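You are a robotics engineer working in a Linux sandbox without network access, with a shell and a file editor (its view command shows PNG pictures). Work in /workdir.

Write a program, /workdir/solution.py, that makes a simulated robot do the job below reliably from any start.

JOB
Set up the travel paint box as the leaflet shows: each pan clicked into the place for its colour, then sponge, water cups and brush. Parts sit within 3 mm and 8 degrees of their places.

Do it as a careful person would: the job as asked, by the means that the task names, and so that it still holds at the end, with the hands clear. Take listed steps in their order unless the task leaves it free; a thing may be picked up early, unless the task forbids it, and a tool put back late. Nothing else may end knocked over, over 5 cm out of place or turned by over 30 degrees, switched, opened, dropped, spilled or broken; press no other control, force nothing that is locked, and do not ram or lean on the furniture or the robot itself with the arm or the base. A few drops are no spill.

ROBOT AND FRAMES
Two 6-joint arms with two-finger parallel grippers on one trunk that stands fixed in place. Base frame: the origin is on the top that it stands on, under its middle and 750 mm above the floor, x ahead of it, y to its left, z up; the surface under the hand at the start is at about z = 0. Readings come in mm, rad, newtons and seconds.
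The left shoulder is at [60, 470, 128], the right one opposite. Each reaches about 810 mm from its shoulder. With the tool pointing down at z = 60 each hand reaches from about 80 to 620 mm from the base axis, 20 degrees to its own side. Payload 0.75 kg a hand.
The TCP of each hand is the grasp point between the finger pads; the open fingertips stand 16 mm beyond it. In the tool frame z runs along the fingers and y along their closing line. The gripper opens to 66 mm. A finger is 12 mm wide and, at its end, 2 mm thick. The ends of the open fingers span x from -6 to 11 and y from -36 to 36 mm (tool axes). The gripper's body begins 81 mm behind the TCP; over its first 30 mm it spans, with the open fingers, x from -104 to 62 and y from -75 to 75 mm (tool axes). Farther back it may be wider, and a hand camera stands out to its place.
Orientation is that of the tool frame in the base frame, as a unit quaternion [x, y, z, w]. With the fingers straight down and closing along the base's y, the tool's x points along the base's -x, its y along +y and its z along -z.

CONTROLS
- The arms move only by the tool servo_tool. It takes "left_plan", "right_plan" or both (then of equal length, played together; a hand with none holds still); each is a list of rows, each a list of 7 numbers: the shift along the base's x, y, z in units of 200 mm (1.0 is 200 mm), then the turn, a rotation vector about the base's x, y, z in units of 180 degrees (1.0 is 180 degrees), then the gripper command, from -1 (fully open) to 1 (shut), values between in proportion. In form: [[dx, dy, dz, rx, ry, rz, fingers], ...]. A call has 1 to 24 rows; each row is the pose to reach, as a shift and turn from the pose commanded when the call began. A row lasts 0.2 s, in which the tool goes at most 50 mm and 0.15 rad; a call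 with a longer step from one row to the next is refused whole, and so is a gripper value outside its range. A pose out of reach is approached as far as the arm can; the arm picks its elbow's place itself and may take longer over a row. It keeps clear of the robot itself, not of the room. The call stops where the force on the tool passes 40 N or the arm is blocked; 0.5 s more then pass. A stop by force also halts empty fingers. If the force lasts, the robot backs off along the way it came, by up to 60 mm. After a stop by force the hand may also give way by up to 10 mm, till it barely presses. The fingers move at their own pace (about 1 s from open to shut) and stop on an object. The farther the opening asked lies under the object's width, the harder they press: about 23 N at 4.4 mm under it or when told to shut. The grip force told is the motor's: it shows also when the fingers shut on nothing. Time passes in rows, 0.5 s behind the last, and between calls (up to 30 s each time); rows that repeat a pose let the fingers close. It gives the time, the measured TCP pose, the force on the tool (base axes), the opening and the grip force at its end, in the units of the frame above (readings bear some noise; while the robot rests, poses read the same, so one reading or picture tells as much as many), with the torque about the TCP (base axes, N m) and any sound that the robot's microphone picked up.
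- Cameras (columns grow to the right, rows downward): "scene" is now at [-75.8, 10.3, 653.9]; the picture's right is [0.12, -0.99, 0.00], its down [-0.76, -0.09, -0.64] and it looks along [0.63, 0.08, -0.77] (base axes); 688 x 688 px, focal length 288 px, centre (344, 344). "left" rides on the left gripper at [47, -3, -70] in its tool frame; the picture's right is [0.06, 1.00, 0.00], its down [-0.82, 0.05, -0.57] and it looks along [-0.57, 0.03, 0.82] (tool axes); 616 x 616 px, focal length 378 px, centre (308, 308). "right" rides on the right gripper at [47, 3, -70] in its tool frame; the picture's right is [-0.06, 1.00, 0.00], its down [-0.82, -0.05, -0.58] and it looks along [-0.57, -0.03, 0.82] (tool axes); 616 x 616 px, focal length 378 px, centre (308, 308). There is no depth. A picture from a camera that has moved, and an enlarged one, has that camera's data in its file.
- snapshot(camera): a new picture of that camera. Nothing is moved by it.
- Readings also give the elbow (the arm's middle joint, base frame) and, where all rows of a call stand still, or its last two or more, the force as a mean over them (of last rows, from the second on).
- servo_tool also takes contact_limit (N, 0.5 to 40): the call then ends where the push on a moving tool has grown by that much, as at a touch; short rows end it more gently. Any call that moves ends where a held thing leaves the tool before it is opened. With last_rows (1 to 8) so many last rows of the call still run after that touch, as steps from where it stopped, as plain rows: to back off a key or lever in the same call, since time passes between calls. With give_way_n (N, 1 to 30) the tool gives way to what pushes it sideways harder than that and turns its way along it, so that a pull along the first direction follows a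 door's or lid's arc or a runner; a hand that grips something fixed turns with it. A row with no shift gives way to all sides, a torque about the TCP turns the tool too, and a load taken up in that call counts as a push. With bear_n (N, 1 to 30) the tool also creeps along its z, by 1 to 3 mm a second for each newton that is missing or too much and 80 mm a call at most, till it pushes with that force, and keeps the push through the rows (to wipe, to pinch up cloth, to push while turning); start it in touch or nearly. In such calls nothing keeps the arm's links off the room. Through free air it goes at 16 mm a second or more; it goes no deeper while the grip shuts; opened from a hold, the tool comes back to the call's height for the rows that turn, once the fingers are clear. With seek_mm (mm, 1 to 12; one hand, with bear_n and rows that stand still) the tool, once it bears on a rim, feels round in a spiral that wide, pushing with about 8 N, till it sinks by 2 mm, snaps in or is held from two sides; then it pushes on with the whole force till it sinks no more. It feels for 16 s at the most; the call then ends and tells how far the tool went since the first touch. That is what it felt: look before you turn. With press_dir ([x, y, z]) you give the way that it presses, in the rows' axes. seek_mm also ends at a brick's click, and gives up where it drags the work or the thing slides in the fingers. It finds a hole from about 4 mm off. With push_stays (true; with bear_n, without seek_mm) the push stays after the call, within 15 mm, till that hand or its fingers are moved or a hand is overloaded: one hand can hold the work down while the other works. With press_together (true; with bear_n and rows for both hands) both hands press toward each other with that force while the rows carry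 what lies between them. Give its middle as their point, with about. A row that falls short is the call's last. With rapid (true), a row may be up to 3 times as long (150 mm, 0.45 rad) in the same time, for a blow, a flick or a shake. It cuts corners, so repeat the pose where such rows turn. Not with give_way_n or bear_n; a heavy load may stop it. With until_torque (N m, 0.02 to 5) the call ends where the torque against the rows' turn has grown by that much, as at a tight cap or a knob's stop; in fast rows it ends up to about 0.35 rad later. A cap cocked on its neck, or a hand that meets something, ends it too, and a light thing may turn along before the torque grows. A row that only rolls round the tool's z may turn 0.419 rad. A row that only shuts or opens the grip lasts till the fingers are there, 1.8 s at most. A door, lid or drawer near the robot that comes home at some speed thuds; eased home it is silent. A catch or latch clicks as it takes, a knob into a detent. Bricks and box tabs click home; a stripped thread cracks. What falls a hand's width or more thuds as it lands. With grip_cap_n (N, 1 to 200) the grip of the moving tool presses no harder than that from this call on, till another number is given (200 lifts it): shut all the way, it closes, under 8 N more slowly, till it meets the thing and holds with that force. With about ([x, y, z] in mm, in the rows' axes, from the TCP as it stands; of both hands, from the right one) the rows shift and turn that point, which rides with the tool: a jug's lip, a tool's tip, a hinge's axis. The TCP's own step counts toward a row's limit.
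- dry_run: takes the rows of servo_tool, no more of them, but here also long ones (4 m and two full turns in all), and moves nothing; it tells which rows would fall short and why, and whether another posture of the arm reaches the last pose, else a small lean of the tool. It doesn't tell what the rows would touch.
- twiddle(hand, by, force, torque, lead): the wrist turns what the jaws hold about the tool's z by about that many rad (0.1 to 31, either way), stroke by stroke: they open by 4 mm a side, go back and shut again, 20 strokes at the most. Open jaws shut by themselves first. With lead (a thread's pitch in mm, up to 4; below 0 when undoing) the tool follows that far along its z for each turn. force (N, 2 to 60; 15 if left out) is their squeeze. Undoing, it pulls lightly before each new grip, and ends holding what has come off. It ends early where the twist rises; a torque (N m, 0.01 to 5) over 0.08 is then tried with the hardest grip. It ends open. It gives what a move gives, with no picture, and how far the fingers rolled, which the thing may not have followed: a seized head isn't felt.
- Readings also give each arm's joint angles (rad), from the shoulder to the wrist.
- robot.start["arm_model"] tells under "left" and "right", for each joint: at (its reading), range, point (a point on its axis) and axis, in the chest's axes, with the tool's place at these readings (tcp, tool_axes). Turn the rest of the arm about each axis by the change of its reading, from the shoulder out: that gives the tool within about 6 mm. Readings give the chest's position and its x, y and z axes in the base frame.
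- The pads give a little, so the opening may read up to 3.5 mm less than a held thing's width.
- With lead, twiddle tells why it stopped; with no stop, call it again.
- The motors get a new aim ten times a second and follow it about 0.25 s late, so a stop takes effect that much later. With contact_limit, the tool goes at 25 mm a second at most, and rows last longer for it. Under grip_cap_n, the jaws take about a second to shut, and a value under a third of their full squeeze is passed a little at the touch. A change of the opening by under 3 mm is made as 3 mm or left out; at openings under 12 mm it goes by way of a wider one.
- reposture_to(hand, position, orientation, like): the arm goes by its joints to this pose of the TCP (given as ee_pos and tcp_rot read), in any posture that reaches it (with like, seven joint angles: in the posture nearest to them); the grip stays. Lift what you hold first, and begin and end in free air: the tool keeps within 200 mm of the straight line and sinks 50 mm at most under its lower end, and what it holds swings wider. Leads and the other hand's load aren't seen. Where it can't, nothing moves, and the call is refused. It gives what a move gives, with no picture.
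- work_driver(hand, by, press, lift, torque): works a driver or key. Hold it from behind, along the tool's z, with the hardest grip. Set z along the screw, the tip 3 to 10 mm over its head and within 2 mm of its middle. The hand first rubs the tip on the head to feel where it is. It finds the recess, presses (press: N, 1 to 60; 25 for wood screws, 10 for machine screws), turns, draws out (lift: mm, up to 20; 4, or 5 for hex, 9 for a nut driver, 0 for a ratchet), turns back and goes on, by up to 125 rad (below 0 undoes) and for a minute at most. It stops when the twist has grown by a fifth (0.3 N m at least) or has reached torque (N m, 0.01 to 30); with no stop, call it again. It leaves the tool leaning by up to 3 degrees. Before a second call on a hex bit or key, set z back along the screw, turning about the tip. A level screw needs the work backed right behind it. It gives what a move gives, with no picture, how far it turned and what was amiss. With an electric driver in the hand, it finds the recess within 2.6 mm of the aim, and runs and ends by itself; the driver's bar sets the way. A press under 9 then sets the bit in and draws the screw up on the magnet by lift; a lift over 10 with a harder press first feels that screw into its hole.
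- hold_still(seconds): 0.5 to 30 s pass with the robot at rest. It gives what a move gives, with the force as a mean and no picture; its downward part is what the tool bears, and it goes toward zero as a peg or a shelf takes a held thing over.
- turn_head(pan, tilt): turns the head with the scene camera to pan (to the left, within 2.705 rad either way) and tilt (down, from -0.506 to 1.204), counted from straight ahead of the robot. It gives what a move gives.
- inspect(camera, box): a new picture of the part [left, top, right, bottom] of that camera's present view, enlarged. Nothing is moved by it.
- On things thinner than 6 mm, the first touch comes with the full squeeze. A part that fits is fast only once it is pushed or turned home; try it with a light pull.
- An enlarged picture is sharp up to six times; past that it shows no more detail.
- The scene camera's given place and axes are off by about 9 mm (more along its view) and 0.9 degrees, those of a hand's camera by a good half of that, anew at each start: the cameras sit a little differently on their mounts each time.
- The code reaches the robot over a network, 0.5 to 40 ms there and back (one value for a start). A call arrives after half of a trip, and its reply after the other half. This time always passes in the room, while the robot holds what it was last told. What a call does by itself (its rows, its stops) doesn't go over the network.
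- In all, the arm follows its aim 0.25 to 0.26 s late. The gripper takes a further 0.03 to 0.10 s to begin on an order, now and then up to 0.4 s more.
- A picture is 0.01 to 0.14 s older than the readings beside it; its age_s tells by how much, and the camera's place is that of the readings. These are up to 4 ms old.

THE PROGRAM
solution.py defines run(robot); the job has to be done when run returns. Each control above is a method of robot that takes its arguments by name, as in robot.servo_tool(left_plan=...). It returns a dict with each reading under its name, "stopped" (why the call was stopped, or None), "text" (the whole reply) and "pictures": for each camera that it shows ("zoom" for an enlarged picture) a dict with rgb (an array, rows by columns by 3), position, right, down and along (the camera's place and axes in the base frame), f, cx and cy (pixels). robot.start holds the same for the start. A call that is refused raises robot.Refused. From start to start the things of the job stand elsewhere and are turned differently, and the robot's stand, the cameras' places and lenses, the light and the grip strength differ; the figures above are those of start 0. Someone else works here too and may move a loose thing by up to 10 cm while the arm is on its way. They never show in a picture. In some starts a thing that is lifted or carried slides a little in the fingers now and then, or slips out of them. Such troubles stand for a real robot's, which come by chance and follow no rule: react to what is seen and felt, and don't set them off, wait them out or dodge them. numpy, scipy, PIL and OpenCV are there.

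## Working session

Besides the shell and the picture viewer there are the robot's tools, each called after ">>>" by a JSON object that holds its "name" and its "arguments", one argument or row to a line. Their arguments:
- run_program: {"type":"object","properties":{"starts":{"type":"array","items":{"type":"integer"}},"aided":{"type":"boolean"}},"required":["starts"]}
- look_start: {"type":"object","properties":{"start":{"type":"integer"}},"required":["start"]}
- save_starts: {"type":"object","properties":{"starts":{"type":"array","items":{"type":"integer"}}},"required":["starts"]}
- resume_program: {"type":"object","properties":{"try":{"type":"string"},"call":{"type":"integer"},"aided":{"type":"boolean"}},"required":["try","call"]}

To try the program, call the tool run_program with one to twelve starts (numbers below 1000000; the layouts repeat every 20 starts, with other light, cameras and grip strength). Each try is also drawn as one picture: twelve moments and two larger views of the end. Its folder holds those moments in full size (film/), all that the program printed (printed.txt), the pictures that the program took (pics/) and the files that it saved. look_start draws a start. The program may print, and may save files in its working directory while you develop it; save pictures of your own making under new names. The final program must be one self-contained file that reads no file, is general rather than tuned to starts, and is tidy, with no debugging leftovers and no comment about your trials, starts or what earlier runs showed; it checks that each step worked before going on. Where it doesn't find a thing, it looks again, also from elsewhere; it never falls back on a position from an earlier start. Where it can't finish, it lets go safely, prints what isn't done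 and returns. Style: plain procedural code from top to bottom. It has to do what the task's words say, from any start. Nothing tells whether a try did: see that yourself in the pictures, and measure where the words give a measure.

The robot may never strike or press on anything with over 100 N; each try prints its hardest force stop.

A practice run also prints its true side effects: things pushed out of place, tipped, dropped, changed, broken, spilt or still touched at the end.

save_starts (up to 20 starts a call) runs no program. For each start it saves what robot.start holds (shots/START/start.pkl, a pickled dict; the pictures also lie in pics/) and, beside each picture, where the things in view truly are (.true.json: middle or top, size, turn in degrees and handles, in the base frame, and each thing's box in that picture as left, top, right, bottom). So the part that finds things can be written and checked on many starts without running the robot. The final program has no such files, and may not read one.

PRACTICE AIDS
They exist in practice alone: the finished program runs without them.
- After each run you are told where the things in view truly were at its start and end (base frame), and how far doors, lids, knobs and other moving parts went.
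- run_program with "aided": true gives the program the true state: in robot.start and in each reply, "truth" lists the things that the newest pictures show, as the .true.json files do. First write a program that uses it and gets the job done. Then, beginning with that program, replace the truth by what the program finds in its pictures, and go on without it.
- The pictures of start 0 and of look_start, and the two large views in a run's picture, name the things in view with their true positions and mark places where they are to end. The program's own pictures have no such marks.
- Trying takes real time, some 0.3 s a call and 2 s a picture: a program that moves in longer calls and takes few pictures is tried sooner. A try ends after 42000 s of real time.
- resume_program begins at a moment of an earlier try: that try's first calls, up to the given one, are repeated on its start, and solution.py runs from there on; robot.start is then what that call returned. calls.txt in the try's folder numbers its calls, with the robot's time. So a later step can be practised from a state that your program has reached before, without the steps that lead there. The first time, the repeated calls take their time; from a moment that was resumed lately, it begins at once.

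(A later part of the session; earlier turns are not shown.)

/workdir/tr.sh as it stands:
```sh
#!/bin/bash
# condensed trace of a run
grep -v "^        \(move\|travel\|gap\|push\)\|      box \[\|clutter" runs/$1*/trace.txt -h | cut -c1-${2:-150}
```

```bash
cd /workdir && ls && wc -l src/*.py && cat build.sh && ls runs | tail -15 && ./tr.sh 046_start603 | head -120
```

```text
an1.py
an2.py
an3.py
an4.py
an5.py
an6.py
body.txt
boxfit0.py
boxfit1.pkl
boxfit1.py
build.sh
cal0.py
core.py
cup0.py
cup1.py
dev.py
dev2.py
dev3.py
devhook.py
devsetup.py
edit1.py
edit2.py
edit3.py
edit4.py
edit5.py
edit6.py
edit7.py
exp.py
exp_gather.py
exp_pat.py
fing0.py
fing1.py
lib0.py
lib1.py
mkexp.py
mkresume.py
pan0.py
parfit.py
pics
runs
shots
solution.py
src
src_v1
src_v2
src_v3
src_v4
src_v5
src_v6
src_v7
start0
stats.py
sub.py
summ.py
t_a.py
t_box.py
t_br.py
t_br10.py
t_br2.py
t_br3.py
t_br4.py
t_br5.py
t_br6.py
t_br7.py
t_br8.py
t_br9.py
t_bt.py
t_cal.py
t_cal2.py
t_cal3.py
t_chk.py
t_clip.py
t_col.py
t_col2.py
t_comp.py
t_den.py
t_dry.py
t_dry2.py
t_exp.py
t_exp2.py
t_fing.py
t_fing2.py
t_fing3.py
t_fit.py
t_jam.py
t_jam2.py
t_lg.py
t_low.py
t_not.py
t_ov.py
t_plan.py
t_rel.py
t_rise.py
t_s2.py
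t_seat.py
t_sp.py
t_sp2.py
t_sp3.py
t_start.py
t_stop.py
t_surv.py
t_tol.py
tmp_a.py
tmp_b.py
tr.sh
  143 src/p1_geom.py
  159 src/p2_models.py
  203 src/p3_vision.py
  164 src/p4_motion.py
  118 src/p5_calibrate.py
  149 src/p6_world.py
  190 src/p7_seeing.py
  197 src/p8_planning.py
  566 src/p9_task.py
 1889 total
#!/bin/bash
cd /workdir; cat src/p[0-9]*.py > core.py; cat core.py $1 > solution.py
045_start406
045_start430
045_start470
046_start600
046_start601
046_start603
046_start605
046_start607
046_start608
046_start611
046_start612
046_start614
046_start616
046_start618
046_start619
calibrate left True 9 [ 0.   0.3 -0.2 -0.4  0.9  3.2 -0.  -0.4  0.2  3.4  2.7  0.   2.2  4.4 -0.6  0.2 -0.3 -0.4] box [290.5  90.9  18.    0.    0.   
calibrate right True 18 [ -0.1  -0.4  -0.2   1.   -0.7  -4.5   0.    0.4   0.6   6.6   2.3  -0.    2.3  -2.1 -12.    0.1  -0.2   0.3] box [292.8  92.5
identify pic 31 missing ['white'] cpu 29
identify pic 32 missing [] cpu 27
ready True cpu 106 real 579
 plan purple  cpu 5 call 64 t=188
    look pic 33 purple moved [ 0.6  0.6  1.1 -0.6  2.   0.1] at [171.9  21.4  10.8] tilt 90 share 0.89 len 146 col 0.20
  PICK purple left w12 o25 tilt 0>0 [341.4 342.8  22.5] gap 11.2
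    held pic 34 [ 0.6 -0.2 -0.8 -0.  -4.6 -0. ] share 0.87 len 111 gap 11.2
      stop at -1.5
      LETGO dz 0.0 F 9.1 gap 11.2 ff 15.5 | dz 0.1 F 2.5 gap 11.2 ff 15.5 | dz 0.1 F -0.4 gap 18.2 ff 0.1
    look pic 35 purple moved [ 0.2  0.4 -0.9  0.3 -0.1  0.2] at [341.1 343.   22.4] tilt 90 share 0.87 len 139 col 0.05
 plan purple  cpu 5 call 78 t=243
    look pic 36 purple moved [ 0.6  0.4 -1.6  0.3  0.3 -0.7] at [341.7 343.5  20.8] tilt 91 share 0.86 len 243 col 0.11
  PICK purple left w30 o43 tilt 51>40 [341.4 342.8  19. ] gap 29.2
    held pic 37 [-1.2 -0.  -0.6 -0.   1.5  0.4] share 0.96 len 156 gap 29.2
      stop at -1.5
      LETGO dz 0.0 F 6.0 gap 29.2 ff 15.1 | dz -0.2 F 5.2 gap 29.2 ff 15.6 | dz -0.4 F 0.2 gap 36.2 ff 0.0
    look pic 38 purple moved [ 0.3  0.   0.4  0.  -1.1  0.2] at [341.8 343.1  18.1] tilt 1 share 0.93 len 182 col 0.02
 plan purple  cpu 0 call 93 t=279
    look pic 39 purple moved [ 0.1  0.1 -0.2  0.6  1.1 -0.1] at [341.9 343.2  17.9] tilt 1 share 0.94 len 217 col 0.16
  PICK purple left w19 o32 tilt 1>0 final gap 18.1
    held pic 40 [-0.3 -0.  -1.3 -0.1 -0.8 -0.2] share 0.86 len 156 gap 18.1
    held pic 41 [-0.8 -0.   0.5 -0.   0.3 -0.2] share 0.89 len 158 gap 18.1
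      stop at -1.5
      LETGO dz 0.0 F 5.8 gap 18.1 ff 16.2 | dz 0.1 F 2.8 gap 18.1 ff 15.5 | dz 0.2 F 0.2 gap 25.1 ff 0.1
      seated? purple True [ 0.4 -0.1  0.8  0.   0.5 -0.1] share 0.92 len 198 col 0.03
    look pic 42 purple SEATED
      seated? purple True [ 0.5  0.1  0.8  0.8 -0.  -0. ] share 0.93 len 175 col 0.13
    look pic 43 purple SEATED
      !! call 115 t=320 stopped None heard snap
  CLICK purple True
== INSTALL purple True cpu 17 real 744
 plan red  cpu 0 call 116 t=322
    look pic 44 red moved [ -1.2  -2.1  -1.1   1.2   2.  179.7] at [338.1 415.5   4.7] tilt 1 share 0.89 len 242 col 0.20
  PICK red left w30 o43 tilt 1>0 final gap 29.2
    held pic 45 [ 0.5 -0.1 -1.3  0.4 -0.7 -0.5] share 0.86 len 221 gap 29.2
  LOWER refused red
  SPOT_FOR [127.3  53.    6. ]
    held pic 46 [ 0.5 -0.1 -1.3  0.  -0.6 -0.6] share 0.86 len 218 gap 29.2
      stop at -1.5
      LETGO dz 0.0 F 11.6 gap 29.2 ff 15.8 | dz 0.1 F -0.2 gap 29.2 ff 15.6 | dz 0.2 F -0.7 gap 36.1 ff 0.0
    look pic 47 red moved [  0.1  -0.3  -0.3   0.   -0.5 179.8] at [128.2  52.1   6.4] tilt 1 share 0.94 len 242 col 0.33
 plan red  cpu 0 call 133 t=359
    look pic 48 red moved [ 0.   0.  -0.1 -0.6  0.4  0. ] at [128.2  52.2   6.3] tilt 0 share 0.90 len 216 col 0.29
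  PICK red left w19 o32 tilt 0>0 final gap 18.2
    held pic 49 [ 0.2 -0.   0.4  0.1  0.3 -0.2] share 0.85 len 177 gap 18.2
  LOWER refused red
  SPOT_FOR [127.2  52.6   6. ]
    held pic 50 [ 0.4 -0.  -0.3  0.1 -0.1 -0.2] share 0.82 len 177 gap 18.2
      stop at -1.5
      LETGO dz 0.0 F 11.3 gap 18.2 ff 15.3 | dz 0.0 F -0.8 gap 18.2 ff 15.7 | dz 0.2 F -0.6 gap 25.2 ff 0.1
    look pic 51 red moved [ 0.7  0.5  0.1  0.4  0.1 -0. ] at [128.9  52.6   6.6] tilt 0 share 0.92 len 216 col 0.43
 plan red  cpu 0 call 150 t=392
    look pic 52 red moved [-0.1 -0.1 -0.2  0.1  0.   0. ] at [128.8  52.5   6.4] tilt 1 share 0.93 len 217 col 0.43
  PICK red left w19 o32 tilt 1>0 final gap 18.2
    held pic 53 [-0.4 -0.   0.2 -0.1 -0.1 -0.2] share 0.84 len 174 gap 18.2
  LOWER refused red
  SPOT_FOR [127.4  52.1   6. ]
    held pic 54 [-0.2 -0.  -0.6  0.  -0.6 -0.3] share 0.82 len 171 gap 18.2
      stop at -1.5
      LETGO dz 0.0 F 11.1 gap 18.2 ff 15.7 | dz 0.0 F -0.8 gap 18.2 ff 15.3 | dz 0.1 F -1.4 gap 25.2 ff 0.0
    look pic 55 red moved [ 0.9  0.1  0.   0.6 -0.1 -0.1] at [128.2  52.1   6.6] tilt 0 share 0.92 len 216 col 0.43
 plan red  cpu 0 call 167 t=423
    look pic 56 red moved [-0.1 -0.1  0.   0.2 -0.   0. ] at [128.1  52.    6.6] tilt 1 share 0.93 len 216 col 0.42
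  PICK red left w19 o32 tilt 1>0 final gap 18.2
    held pic 57 [-1.2 -0.1 -0.9  0.1 -0.3  0. ] share 0.85 len 173 gap 18.2
  LOWER refused red
  SPOT_FOR [127.2  52.3   6. ]
    held pic 58 [-0.9 -0.1 -1.6  0.3 -0.9 -0. ] share 0.84 len 173 gap 18.2
      stop at -1.5
      LETGO dz 0.0 F 10.2 gap 18.2 ff 15.9 | dz 0.0 F 0.7 gap 18.2 ff 15.8 | dz -0.1 F 0.5 gap 25.2 ff 0.1
    look pic 59 red moved [0.  0.3 0.4 0.6 0.1 0.2] at [126.9  53.5   6.8] tilt 1 share 0.92 len 215 col 0.41
 plan red  cpu 0 call 184 t=453
    look pic 60 red moved [ 0.  -0.  -0.3 -0.1  0.  -0.2] at [126.9  53.5   6.5] tilt 1 share 0.92 len 216 col 0.40
  PICK red left w19 o32 tilt 1>0 final gap 18.2
    held pic 61 [-1.6 -0.1 -0.7 -0.1 -0.1 -0.1] share 0.83 len 163 gap 18.2
  LOWER refused red
  SPOT_FOR [127.5  52.4   6. ]
    held pic 62 [-1.4 -0.1 -1.5 -0.1 -0.8 -0.2] share 0.85 len 168 gap 18.2
      stop at -1.5
      LETGO dz 0.0 F 10.8 gap 18.2 ff 15.8 | dz 0.1 F -1.3 gap 18.2 ff 15.5 | dz 0.3 F -0.4 gap 25.2 ff 0.1
    look pic 63 red moved [-0.2  0.3  0.3  0.3 -0.2 -0.1] at [127.5  52.3   6.7] tilt 0 share 0.91 len 216 col 0.45
 plan red  cpu 0 call 201 t=483
    look pic 64 red moved [-0.1  0.  -0.1  0.   0.1 -0. ] at [127.4  52.3   6.6] tilt 1 share 0.92 len 217 col 0.43
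  PICK red left w19 o32 tilt 1>0 final gap 18.1
    held pic 65 [-0.6 -0.   1.5  0.   0.6 -0. ] share 0.82 len 152 gap 18.1
  LOWER refused red
  SPOT_FOR [127.5  52.4   6. ]
    held pic 66 [-0.4 -0.1  0.7  0.   0.1 -0.2] share 0.80 len 157 gap 18.1
      stop at -1.5
      LETGO dz 0.0 F 13.4 gap 18.1 ff 16.1 | dz 0.0 F 0.2 gap 18.1 ff 16.1 | dz 0.0 F -1.0 gap 25.1 ff 0.0
    look pic 67 red moved [ 0.3  0.1 -0.2  0.6  0.1 -0.2] at [128.3  52.    6.2] tilt 0 share 0.91 len 216 col 0.39
 plan red  cpu 0 call 218 t=514
    look pic 68 red moved [ 0.2  0.3  0.2  0.2 -0.1  0. ] at [128.5  52.3   6.4] tilt 1 share 0.92 len 216 col 0.44
  PICK red left w19 o32 tilt 1>0 final gap 18.1
    held pic 69 [-0.7 -0.1 -0.3  0.1 -0.2 -0.1] share 0.83 len 163 gap 18.1
  LOWER refused red
  SPOT_FOR [127.3  52.3   6. ]
    held pic 70 [-0.5 -0.1 -1.   0.1 -0.7 -0.1] share 0.83 len 160 gap 18.1
      stop at -1.5
      LETGO dz 0.0 F 9.1 gap 18.1 ff 15.6 | dz 0.1 F -1.5 gap 18.1 ff 15.6 | dz 0.2 F -1.2 gap 25.1 ff 0.1
    look pic 71 red moved [-0.3  0.   0.1  0.5 -0.   0.1] at [127.8  52.2   6.6] tilt 0 share 0.91 len 216 col 0.38
 plan red  cpu 0 call 235 t=544
    look pic 72 red moved [ 0.1  0.1 -0.1  0.2  0.   0.1] at [127.9  52.3   6.5] tilt 1 share 0.93 len 217 col 0.40
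  PICK red left w19 o32 tilt 1>0 final gap 18.1
    held pic 73 [-1.2 -0.1 -1.  -0.  -0.1 -0.2] share 0.85 len 163 gap 18.1
  LOWER refused red
  SPOT_FOR [127.3  52.2   6. ]
    held pic 74 [-1.  -0.1 -1.7  0.  -0.7 -0.3] share 0.83 len 163 gap 18.1
      stop at -1.5
      LETGO dz 0.0 F 12.9 gap 18.1 ff 15.5 | dz 0.1 F -0.9 gap 18.1 ff 15.5 | dz 0.2 F 0.3 gap 25.1 ff 0.0
    look pic 75 red moved [ 0.3  0.3  0.1  1.   0.3 -0.2] at [127.1  50.6   6.5] tilt 1 share 0.92 len 215 col 0.38
 plan red  cpu 0 call 252 t=575
    look pic 76 red moved [ 0.1 -0.   0.2  0.1 -0.   0. ] at [127.3  50.5   6.6] tilt 1 share 0.93 len 215 col 0.41
  PICK red left w19 o32 tilt 1>0 final gap 18.1
    held pic 77 [-0.  -0.   0.3  0.   0.1 -0.2] share 0.85 len 158 gap 18.1
  LOWER refused red
  SPOT_FOR [127.3  52.1   6. ]
    held pic 78 [ 0.3 -0.1  1.7  0.1 -1.5 -0.1] share 0.83 len 156 gap 18.1
```

```bash
cd /workdir && cat src/p9*.py
```

```text
# ---------------------------------------------------------------- looking round

# For each kind: how far it may seem shifted, turned (rad) and raised at any corner and still count as seated.
TOLERANCE = {"pan": (2.7, 0.1, 3.1), "sponge": (3.2, 0.1, 4.0), "cup": (2.2, 0.05, 3.5), "brush": (1.7, 0.05, 4.0)}


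def parking_pose(hand):
    return pose(DOWN, (300, 540 * SIDE[hand], 280))


def park(cell, hands):
    for hand in hands:
        if not is_near(true_pose(cell, hand), parking_pose(hand), 50, 0.3):
            travel(cell, hand, parking_pose(hand))


def take_turn(cell, hand, gap):
    """Sends the other hand out of the way; this one opens to gap as it moves next."""
    park(cell, [other for other in SIDE if other != hand])
    cell[hand]["grip"] = 1 - gap / 33


def scene_view(cell, area):
    """One sharp picture from the head that shows the points area, put together from enlarged ones."""
    head = cell["head"]
    u, side = project(head, area), int(0.42 * head["f"])
    size = np.array(head["rgb"].shape[1::-1])
    counts = np.minimum(np.ceil(np.ptp(u, axis=0) / side), size // side).astype(int)
    left, top = np.clip((u.min(0) + u.max(0) - counts * side) / 2, 0, size - counts * side).astype(int)
    tiles = [[take_picture(cell, "scene", (x, y, x + side, y + side)) for x in left + side * np.arange(counts[0])]
             for y in top + side * np.arange(counts[1])]
    rgb = np.vstack([np.hstack([tile["rgb"] for tile in row]) for row in tiles])
    return dict(make_view(dict(tiles[0][0], rgb=rgb), head["T"]), white=head.get("white"))


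def seek_box(cell):
    """Looks over the table for the box. Gives the view and the box's pose in it, or None."""
    for pan, tilt in ((0, 1.0), (0.3, 0.9), (-0.3, 0.9)):
        send(cell, "turn_head", pan=pan, tilt=tilt)
        whole = take_picture(cell, "scene")
        cell["head"] = make_view(whole, camera_pose(whole))
        view = scene_view(cell, corners((60, -600, 0), (620, 600, 0)))
        for yaw in (0, 0.25, -0.25):
            for place in ((x, y, RIB_LEVEL) for x in (300, 450) for y in (0, 170, -170)):
                box = find_box(view, pose(turn(yaw * EZ), place), 110, 0.1)
                if box is not None:
                    return view, box
    return None


def set_box(cell, T):
    cell.update(box=pose(turn(turn_vector(T[:3, :3])[2] * EZ), (*T[:2, 3], RIB_LEVEL)), box_missed=0)
    for thing in cell["things"]:
        if thing["done"]:
            thing["T"] = place_of(cell, thing)


def filled_box(cell, view):
    """The edges of the box and of the parts in it, as far as those parts let the view show them."""
    model, solids, eye = BOX_MODEL, [KIT[2] + (0, 0, 0, 0.8)], apply(inverse(cell["box"]), view["T"][:3, 3])
    inside = [thing for thing in cell["things"] if thing["done"]]
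    for thing in inside:
        solids.append(moved_solid(thing["place"], KINDS[thing["kind"]]["solid"]))
        model = model[clearance(solids[-1], model[:, :3]) > 3]
    model = np.vstack([model] + [moved_model(thing["place"], thing["model"]) for thing in inside])
    for planes in solids:
        model = model[~hides(planes + (0, 0, 0, 1.2), eye, model[:, :3])]
    return model


def see_box(cell, view):
    """The box's pose in a view, or None. As the box may slide, this renews its place."""
    model = filled_box(cell, view)
    view = behind(view, [hull_of(thing, 1.5) for thing in lying_about(cell)])
    for reaches in ((4, 3, 2, 1, 1), (10, 8, 6, 4, 2, 1, 1)):
        box, share, length = fit_model(view, model, cell["box"], reaches, spread=(4, 4, 1.5, 0.008, 0.008, 0.015))
        if share > 0.48 and length > 300:
            set_box(cell, box)
            return box
    cell["box_missed"] += 1
    return None


def see_placed(cell, view, box, thing):
    """The thing's pose where the view, in which the box has the pose box, shows it at about its place; else None.

    A part may stand a little high; the brush may lie far off lengthwise, while its rests set its height."""
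    kind, place = thing["kind"], box @ thing["place"]
    view = behind(view, other_solids(cell, thing, -1.2) + [moved_solid(box, KIT[2])])
    rise, shifts = (0.15, range(-12, 13, 4)) if kind == "brush" else (1.5, (0, 0.8, 1.6))
    spread = (3, 3, rise) + (1.5 / np.abs(KINDS[kind]["hull"]).max(),) * 3
    fits = [fit_model(view, thing["model"], shifted(place, d * place[:3, 2]), (3, 2, 1, 0.6), spread=spread)
            for d in shifts]
    T, share, _ = max(fits, key=lambda fit: merit(fit) - np.linalg.norm(difference(fit[0], place)))
    return aligned(kind, T, place) if share > 0.45 and has_colour(view, thing, T) else None


def lies_true(kind, T, place):
    """Whether the pose T, as seen from close by, is that of a part that is seated at the place."""
    (shift, angle, rise), hull = TOLERANCE[kind], KINDS[kind]["hull"]
    return is_near(T, place, shift, angle) and (apply(T, hull) - apply(place, hull))[:, 2].max() < rise


def is_seated(cell, view, box, thing):
    T = see_placed(cell, view, box, thing)
    return T is not None and is_near(T, box @ thing["place"], 2.7, 0.1)


def survey(cell, view):
    """Finds the parts in a view from above. Gives the spots at which there is much to see."""
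    view = behind(view, supports(cell)[1:3] + ROBOT)
    spots, busy = open_spots(cell, view)
    identify(cell, view, spots)
    return spots[busy > 0.12]


def note_clutter(cell, spots):
    """Keeps what else stands beside the board, so that the hands stay clear of it."""
    spots = spots[~on_board(cell, spots, -35) & (least_clearance(other_solids(cell) + ROBOT, spots[:, None]) > 22)]
    groups = [spots[np.linalg.norm(spots - spot, axis=1) < 70] * (1, 1, 0) for spot in spots]
    cell["clutter"] = [solid(np.vstack(group[:, None] + prism(6, 0, 30, 6))) for group in groups]


def search_with_hands(cell, wanted):
    """Looks down from one place after another until the wanted things are found."""
    for y in (0, 170, 340, -170, -340):
        for x in (0, -150, 130):
            if all(thing["T"] is not None for thing in wanted):
                return
            target = apply(cell["box"], (x, y, 0))
            options = [(hand, viewing_pose(cell, hand, target, 260, R @ DOWN)) for hand in SIDE for R in spins(8)]
            hand, tool = min(options, key=lambda option: strain(cell, option[0], option[1][None])[0]
                             + max(30 - room_for(fixed_solids(cell), option[1][None], 66)[0], 0))
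            take_turn(cell, hand, 66)
            if travel(cell, hand, tool):
                survey(cell, hand_view(cell, hand))


def search(cell, thing):
    """Finds the box and all loose parts anew from the head, and this thing also from elsewhere if need be."""
    park(cell, SIDE)
    for other in loose_things(cell):
        other.update(T=None, seated=False)
    view = scene_view(cell, apply(cell["box"], corners((-240, -470, -18), (330, 470, 0))))
    if see_box(cell, view) is None:
        box = find_box(view, cell["box"], 110, 0.15, filled_box(cell, view))
        if box is not None:
            set_box(cell, box)
    note_clutter(cell, survey(cell, view))
    if thing["T"] is None and len(thing["missed_at"]) < 3 and is_seated(cell, view, cell["box"], thing):
        thing["T"] = place_of(cell, thing)
    search_with_hands(cell, [thing])


def look_at(cell, hand, thing):
    """Renews the thing's pose from close by. It becomes None where the thing isn't seen there."""
    kind, view, centre = thing["kind"], hand_view(cell, hand), thing["T"][:3, 3]
    box = see_box(cell, view) if over_box(cell, centre) else None
    T = None if box is None else see_placed(cell, view, box, thing)
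    thing["seated"] = T is not None and lies_true(kind, T, box @ thing["place"])
    if thing["seated"] or T is not None and kind == "brush":
        thing["T"] = box @ thing["place"] if thing["seated"] else T
        return True
    partly = behind(view, other_solids(cell, thing, -1.2))
    T, share, _ = seek_kind(partly, supports(cell) + other_solids(cell, thing), kind, centre, 14, [thing["T"]])
    if share < 0.5 or not has_colour(partly, thing, T):
        thing.update(T=None, missed_at=thing["missed_at"] + [centre])
        return False
    thing.update(T=squared(kind, T), missed_at=[])
    notice_others(cell, view, thing, centre)
    return True


def see_held(cell, view, thing, move):
    """The pose in the tool's frame of the held thing, which may have slid from the one meant; or None."""
    model, grain, meant, gap = thing["model"], KINDS[thing["kind"]]["grain"], move["meant"], gap_of(cell, move["hand"])
    if thing["kind"] == "sponge":
        squash = np.abs(meant[1, :3]) * (1 - (gap + 0.5) / move["width"])
        model = np.c_[model[:, :3] * (1 - squash), model[:, 3:]]
    view = dict(view, T=mount(cell, move["hand"]), solids=finger_solids(gap))
    turns = np.array([turn(a * EY) @ meant[:3, :3] for a in np.arange(-0.6, 0.61, 0.04)])
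    fits = [fit_model(view, model, T, grain * np.array([2, 1.2, 0.7, 0.4, 0.3]), meant, (3, 0.4, 3, 0.02, 0.3, 0.02))
            for T in propose(view, model, turns, meant[:3, 3], 14, grain, 4) + [meant]]
    T, share, _ = max(fits, key=merit)
    return aligned(thing["kind"], T, meant) if share > 0.45 else None


# ---------------------------------------------------------------- handling the parts

# For each kind: the grip's force, and how high it stands when caught on the rim of its place.
SQUEEZE = {"pan": 18, "sponge": 8, "cup": 9, "brush": 12}
CAUGHT = {"pan": 3.0, "sponge": 5.9, "cup": 4.2, "brush": 3.0}


def is_home(thing):
    return thing["seated"] and thing["pressed"]


def holds(cell, move):
    return max(move["width"] - 7, 4) < gap_of(cell, move["hand"]) < move["width"] + 3.5


def let_go(cell, hand, opening):
    """Opens the fingers and draws back. Fingers that are hemmed in, or pinch a rib, are first worked free."""
    ease_off(cell, hand)
    start = true_pose(cell, hand)
    for rise in (5, 9, 13, 17):
        set_gap(cell, hand, opening)
        if gap_of(cell, hand) > opening - 3:
            break
        set_gap(cell, hand, gap_of(cell, hand) - 3.5)
        move_to(cell, hand, [above(start, rise)], 3)
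    for gap in (opening, opening + 5, opening - 3):
        if cell["reply"][hand + "_finger_force"] > 1.5:
            set_gap(cell, hand, gap)
    move_to(cell, hand, [above(start, LOOK_HEIGHT)], 8)


def grip(cell, thing, move):
    """Shuts the fingers on the thing. Where that sits fast, the hand gives way until both touch it."""
    hand, before = move["hand"], true_pose(cell, move["hand"])
    move["held"] = shifted(move["held"], apply(inverse(before), move["tool"][:3, 3]) * (1, 0, 1))
    set_gap(cell, hand, 0, grip_cap_n=SQUEEZE[thing["kind"]])
    excess = gap_of(cell, hand) - move["width"]
    if 1 < excess < 8:
        now = true_pose(cell, hand)
        move_to(cell, hand, [shifted(now, np.sign((now - before)[:3, 3] @ now[:3, 1]) * excess / 2 * now[:3, 1])], 2)
    return holds(cell, move)


def pick_up(cell, thing, ways, move):
    """Goes to the thing, looks at it and lifts it. Gives the move so begun, or None."""
    for _ in range(3):
        hand, tool = move["hand"], move["tool"]
        take_turn(cell, hand, move["opening"])
        if not (travel(cell, hand, above(tool, LOOK_HEIGHT)) and look_at(cell, hand, thing)) or is_home(thing):
            break
        move = choose_move(cell, thing, ways, near=tool)
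        if move is None:
            break
        if move["hand"] == hand and is_near(move["tool"], tool, 15, 0.4):
            tool = move["tool"]
            set_gap(cell, hand, move["opening"])
            if (move_to(cell, hand, [above(tool, 20), tool], 7) and is_near(true_pose(cell, hand), tool, 4, 0.1)
                    and grip(cell, thing, move) and move_to(cell, hand, [above(tool, 25)], 8) and holds(cell, move)):
                return move
            let_go(cell, hand, move["opening"])
            break
    thing["failed"].append(tool)
    return None


def take_aim(cell, thing, move):
    """Looks how the thing sits in the fingers and where its goal is.

    Gives the tool pose that joins them, or None where the box isn't seen or there is no room."""
    hand = move["hand"]
    view = hand_view(cell, hand)
    held = see_held(cell, view, thing, move)
    if held is not None and (thing["kind"] != "brush" or not is_near(held, move["held"], 4.2, 0.05)):
        move["held"] = held
    thing["T"] = true_pose(cell, hand) @ move["held"]
    if move["final"]:
        box = see_box(cell, view)
        if box is None:
            return None
        move["goal"] = box @ move["place"]
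    else:
        notice_others(cell, behind(view, [hull_of(thing)]), thing, move["goal"][:3, 3])
    tool, body = move["goal"] @ inverse(move["held"]), apply(move["goal"], KINDS[thing["kind"]]["skin"])
    is_free = all(clearance(hull_of(other), body).min() > 0 for other in lying_about(cell, thing))
    has_room = room_for(obstacles(cell, thing), tool[None], move["opening"])[0] > -2
    return tool if is_free and has_room and angles_for(cell, hand, tool) is not None else None


def stopping_height(cell, thing, move):
    """How far over its goal the held thing is to stop: a little under it, unless the fingertips would meet a rib."""
    tool = (cell["box"] @ move["place"] if move["final"] else move["goal"]) @ inverse(move["held"])
    heights = np.arange(-1.5, 3.1, 0.5)
    room = room_for(obstacles(cell, thing), np.array([above(tool, h) for h in heights]), gap_of(cell, move["hand"]))
    return heights[np.argmax(room >= min(1.0, room[-1]))]


def lower(cell, thing, move):
    """Carries the held thing over its goal and lowers it. Returns whether it has come down there.

    In the box it takes aim once more from just above, and again whenever the thing catches on a rib."""
    hand, caught = move["hand"], CAUGHT[thing["kind"]]
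    if not travel(cell, hand, above(move["goal"] @ inverse(move["held"]), 30), thing, move["held"]):
        return False
    for tries_left in range(4 if move["final"] else 0, -1, -1):
        tool = take_aim(cell, thing, move) if holds(cell, move) else None
        if tool is None:
            return False
        if tries_left < 4:
            height = stopping_height(cell, thing, move)
            move_to(cell, hand, [above(tool, caught + 4), above(tool, height)], 3)
            miss = difference(true_pose(cell, hand) @ move["held"], move["goal"])[:3]
            is_centred = thing["kind"] != "brush" or abs(miss @ move["goal"][:3, 2]) < 1.1
            if miss[2] > max(caught, height + 1) + 2:
                break
            if miss[2] < max(min(0.7 * caught, 3.1), height + 1.6) and is_centred or not tries_left:
                return True
        move_to(cell, hand, [above(tool, caught + 7)], 6)
    move_to(cell, hand, [above(tool, 40)], 8)
    return False


def other_spot(cell, thing, move, tried):
    """The best free spot, away from those tried, on which to lay down the thing as it is held; or None."""
    spots = [T for T in free_spots(cell, thing) if not any(is_near(T, other, 40) for other in tried)]
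    goals = np.reshape([T @ pose(R) for T in spots for R in KINDS[thing["kind"]]["same"]], (-1, 4, 4))
    costs = tool_costs(cell, goals @ inverse(move["held"]), move["opening"], obstacles(cell, thing), 0.5)
    costs = costs[list(SIDE).index(move["hand"])]
    return goals[np.argmin(costs)] if np.isfinite(costs).any() else None


def put_down(cell, thing, move):
    """Sets the held thing down at its goal, else on a free spot, else where it was taken from."""
    hand, tried = move["hand"], []
    move.update(meant=move["held"], place=inverse(cell["box"]) @ move["goal"], opening=move["width"] + 6)
    while not lower(cell, thing, move):
        if not holds(cell, move):
            thing["T"] = None
            return
        tried.append(move["goal"])
        spot = other_spot(cell, thing, move, tried) if len(tried) < 3 else None
        if spot is None:
            travel(cell, hand, above(move["tool"], 30), thing, move["held"])
            move_to(cell, hand, [above(move["tool"], 7), move["tool"]], 3)
            break
        move.update(goal=spot, final=False)
    thing["T"] = true_pose(cell, hand) @ move["held"]
    let_go(cell, hand, move["opening"])
    look_at(cell, hand, thing)


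def move_once(cell, thing, aside=False):
    """Takes the thing one step on the way to its place. Returns False where there is no way."""
    ways = plan_ways(cell, thing, aside)
    move = choose_move(cell, thing, ways)
    if move is None:
        return False
    move = pick_up(cell, thing, ways, move)
    if move is not None:
        clicks = cell["clicks"]
        thing.update(failed=[], seated=False)
        put_down(cell, thing, move)
        thing["pressed"] = thing["kind"] not in PRESSED_IN or cell["clicks"] > clicks
    return True


def make_room(cell, thing):
    """Moves aside the loose part that is nearest to the thing or to its place."""
    points = np.array([thing["T"][:3, 3], place_of(cell, thing)[:3, 3]])
    gaps = [(clearance(hull_of(other), points).min(), other) for other in lying_about(cell, thing)]
    return any(move_once(cell, other, aside=True) for gap, other in sorted(gaps, key=lambda pair: pair[0]) if gap < 60)


def plan_drag(cell, thing):
    """A hand, its pose with the fingertips on the thing's top, and the free shift that helps grasps most.

    Gives None unless the thing lies on the table or the board and has room to slide."""
    kind, T, solids, planes = thing["kind"], thing["T"], obstacles(cell, thing), hull_of(thing)
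    body = apply(T, KINDS[kind]["skin"])
    shifts = [d for d in (R @ (35, 0, 0) for R in spins(12))
              if least_clearance(solids, np.vstack([body + t * d + 3 * EZ for t in (0.3, 0.6, 1)])) > -1]
    if not shifts or over_box(cell, T[:3, 3]) or body[:, 2].min() > BOARD_LEVEL + 4:
        return None
    shift = min(shifts, key=lambda d: grasp_costs(cell, kind, shifted(T, d), solids)[0].min())
    top = T[:3, 3] - EZ * np.max(planes @ T[:, 3] / np.maximum(planes[:, 2], 1e-6))
    turns = [turn(lean * R[:, 0]) @ S @ DOWN for lean in (0.1, 0.35, 0.6) for R in spins(8) for S in spins(8)]
    tools = np.array([pose(R, top - R @ TIP) for R in turns])
    costs = sum(tool_costs(cell, shifted(tools, d + 4 * EZ), 3, solids, 0.5) for d in (NONE, shift))
    for i, j in np.transpose(np.unravel_index(np.argsort(costs, axis=None)[:20], costs.shape)):
        if costs[i, j] < np.inf and all(is_allowed(cell, list(SIDE)[i], shifted(tools[j], d)) for d in (NONE, shift)):
            return list(SIDE)[i], tools[j], shift
    return None


def drag_clear(cell, thing):
    """Draws a part that is hard to grasp a little way off with the fingertips. Returns whether it came along."""
    found, centre = plan_drag(cell, thing), thing["T"][:3, 3]
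    if found is None:
        return False
    hand, tool, shift = found
    take_turn(cell, hand, 45)
    if not (travel(cell, hand, above(tool, LOOK_HEIGHT)) and look_at(cell, hand, thing)):
        return False
    tool = shifted(tool, thing["T"][:3, 3] - centre)
    set_gap(cell, hand, 3)
    move_to(cell, hand, [shifted(tool, d) for d in (10 * EZ, -1.5 * EZ, shift - 1.5 * EZ)], 3)
    move_to(cell, hand, [shifted(tool, shift + LOOK_HEIGHT * EZ)], 8)
    set_gap(cell, hand, 45)
    thing.update(T=shifted(thing["T"], shift), failed=[])
    return look_at(cell, hand, thing)


def look_from_above(cell, thing, gap):
    """Takes a hand over the thing's place to look at it.

    If it is seated, gives the hand and the tool pose that puts the fingertips on its top; else None."""
    centre = place_of(cell, thing)[:3, 3]
    half_height = (KINDS[thing["kind"]]["hull"] @ thing["place"][2, :3]).max()
    top = pose(cell["box"][:3, :3] @ ACROSS, centre + half_height * EZ)
    tools = np.array([top @ pose(R @ DOWN) @ pose(p=-TIP) for R in spins(2)])
    costs = tool_costs(cell, shifted(tools, 10 * EZ), gap, fixed_solids(cell), 0.5)
    costs += [[0 if is_near(true_pose(cell, hand), tool, 80, 1.5) else 1.5 for tool in tools] for hand in SIDE]
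    i, j = np.unravel_index(np.argmin(costs), costs.shape)
    hand = list(SIDE)[i]
    take_turn(cell, hand, gap)
    if travel(cell, hand, above(tools[j], 20)) and look_at(cell, hand, thing) and thing["seated"]:
        return hand, shifted(tools[j], thing["T"][:3, 3] - centre)
    return None


def click_in(cell, thing):
    """Presses on the seated pan with both fingertips, harder each time. Returns whether it was heard to snap in."""
    clicks, found = cell["clicks"], look_from_above(cell, thing, 13)
    if found is None:
        return False
    hand, tool = found
    if move_to(cell, hand, [above(tool, 8), tool], 4):
        touch = read_angles(cell, hand)
        for force in (14, 22, 28):
            if cell["clicks"] > clicks or not push_down(cell, hand, touch, force):
                break
    move_to(cell, hand, [above(tool, 25)], 8)
    return cell["clicks"] > clicks


def pat_down(cell, thing):
    """Presses lightly on both ends of the seated sponge, as either may hang on a rim. Returns whether it did."""
    found = look_from_above(cell, thing, 45)
    if found is None:
        return False
    hand, tool = found
    set_gap(cell, hand, 6)
    ends = [shifted(tool, way * thing["T"][:3, 1]) for way in (30, -30)]
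    patted = all(move_to(cell, hand, [above(end, 12), above(end, -4)], 5) and move_to(cell, hand, [above(end, 12)], 8)
                 for end in ends)
    move_to(cell, hand, [above(tool, 20)], 8)
    set_gap(cell, hand, 45)
    look_at(cell, hand, thing)
    return patted


def settle(cell, thing):
    """Makes sure of a part that lies at its place: it is looked at, and pressed home if that is still to do."""
    if thing["pressed"]:
        look_from_above(cell, thing, 45)
    elif thing["kind"] == "sponge":
        thing["pressed"] = pat_down(cell, thing)
    else:
        thing["pressed"] = click_in(cell, thing) or thing["seated"] and click_in(cell, thing)


# ---------------------------------------------------------------- the job

TIME_LIMIT = 6000


def must_stop(cell):
    """Whether time is up, or both the hands and the head have looked for the box in vain."""
    return cell["reply"]["time"] > TIME_LIMIT or cell["box_missed"] > 4


def advance(cell, thing):
    """Takes the thing a step on. Where no grasp has room or several have failed, it is dragged clear.

    If even that can't be done, tighter grasps are allowed from then on."""
    has_way = move_once(cell, thing) or make_room(cell, thing)
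    if thing["T"] is not None and (not has_way or len(thing["failed"]) > 2):
        if not drag_clear(cell, thing) and not has_way:
            cell["clutter"], thing["slack"] = [], min(thing["slack"] + 1.5, 4.5)


def install(cell, thing):
    """Works on one part until it sits in its place, pressed home."""
    thing.update(seated=False, missed_at=[], slack=0.0)
    for _ in range(10):
        if must_stop(cell):
            break
        if thing["T"] is None or cell["box_missed"]:
            search(cell, thing)
        if thing["T"] is None:
            break
        if not is_home(thing) and is_near(thing["T"], place_of(cell, thing), 8):
            settle(cell, thing)
        if is_home(thing):
            break
        if thing["T"] is not None:
            advance(cell, thing)
    thing["done"] = is_home(thing)


def check_box(cell):
    """Presses in any pan that was heard to pop out. A part that the head doesn't see in place is looked at closely."""
    pans = [thing for thing in cell["things"] if thing["kind"] == "pan" and thing["done"]]
    for thing in pans[::-1]:
        if cell["clicks"] < len(pans):
            click_in(cell, thing)
            thing["done"] = thing["seated"]
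    park(cell, SIDE)
    view = scene_view(cell, apply(cell["box"], corners((-70, -125, -5), (70, 125, 25))))
    box = see_box(cell, view)
    for thing in cell["things"]:
        if thing["done"] and (box is None or not is_seated(cell, view, box, thing)):
            thing["done"] = look_from_above(cell, thing, 45) is not None


def complete(cell, things):
    """Puts in those of these parts that aren't in, then checks the box. Returns whether all of them are in."""
    for _ in range(5):
        for thing in things:
            if not thing["done"]:
                install(cell, thing)
        check_box(cell)
        if all(thing["done"] for thing in things):
            return True
    return False


def get_ready(cell):
    """Finds the box, calibrates the arms and the head on it, and finds the parts."""
    for hand in SIDE:
        reset_aim(cell, hand)
        if not any(move_to(cell, hand, [parking_pose(hand)], 40) for _ in range(3)):
            return False
        reset_aim(cell, hand)
    found = seek_box(cell)
    if found is None:
        return False
    view, box = found
    set_box(cell, box)
    cell["box_guess"] = cell["box"]
    for hand in SIDE:
        take_turn(cell, hand, 66)
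        if not (calibrate(cell, hand) or calibrate(cell, hand)):
            return False
    view["T"] = cell["head"]["T"] = cell["box"] @ inverse(box) @ view["T"]
    view["white"] = cell["head"]["white"] = white_of(cell, [view])
    note_clutter(cell, survey(cell, view))
    cell["bare"] = view
    search_with_hands(cell, cell["things"])
    return True


def run(robot):
    things = list_things()
    cell = {"robot": robot, "reply": robot.start, "things": things, "clicks": 0, "sightings": [], "clutter": []}
    for hand in SIDE:
        tool = read_pose(cell, hand)
        cell[hand] = {"aim": tool, "grip": -1.0, "ways": np.zeros(6), "trim": np.zeros((2, 6)), "errors": np.zeros(18),
                      "mount": inverse(tool) @ camera_pose(robot.start["pictures"][hand]), "white": None}
    if get_ready(cell):
        due = []
        for kind in ("pan", "sponge", "cup", "brush"):
            due += [thing for thing in things if thing["kind"] == kind]
            if not complete(cell, due):
                break
    park(cell, SIDE if "box" in cell else ())
    missing = [thing["name"] for thing in loose_things(cell)]
    print("Not done: " + ", ".join(missing) if missing else "The paint box is set up.")
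```

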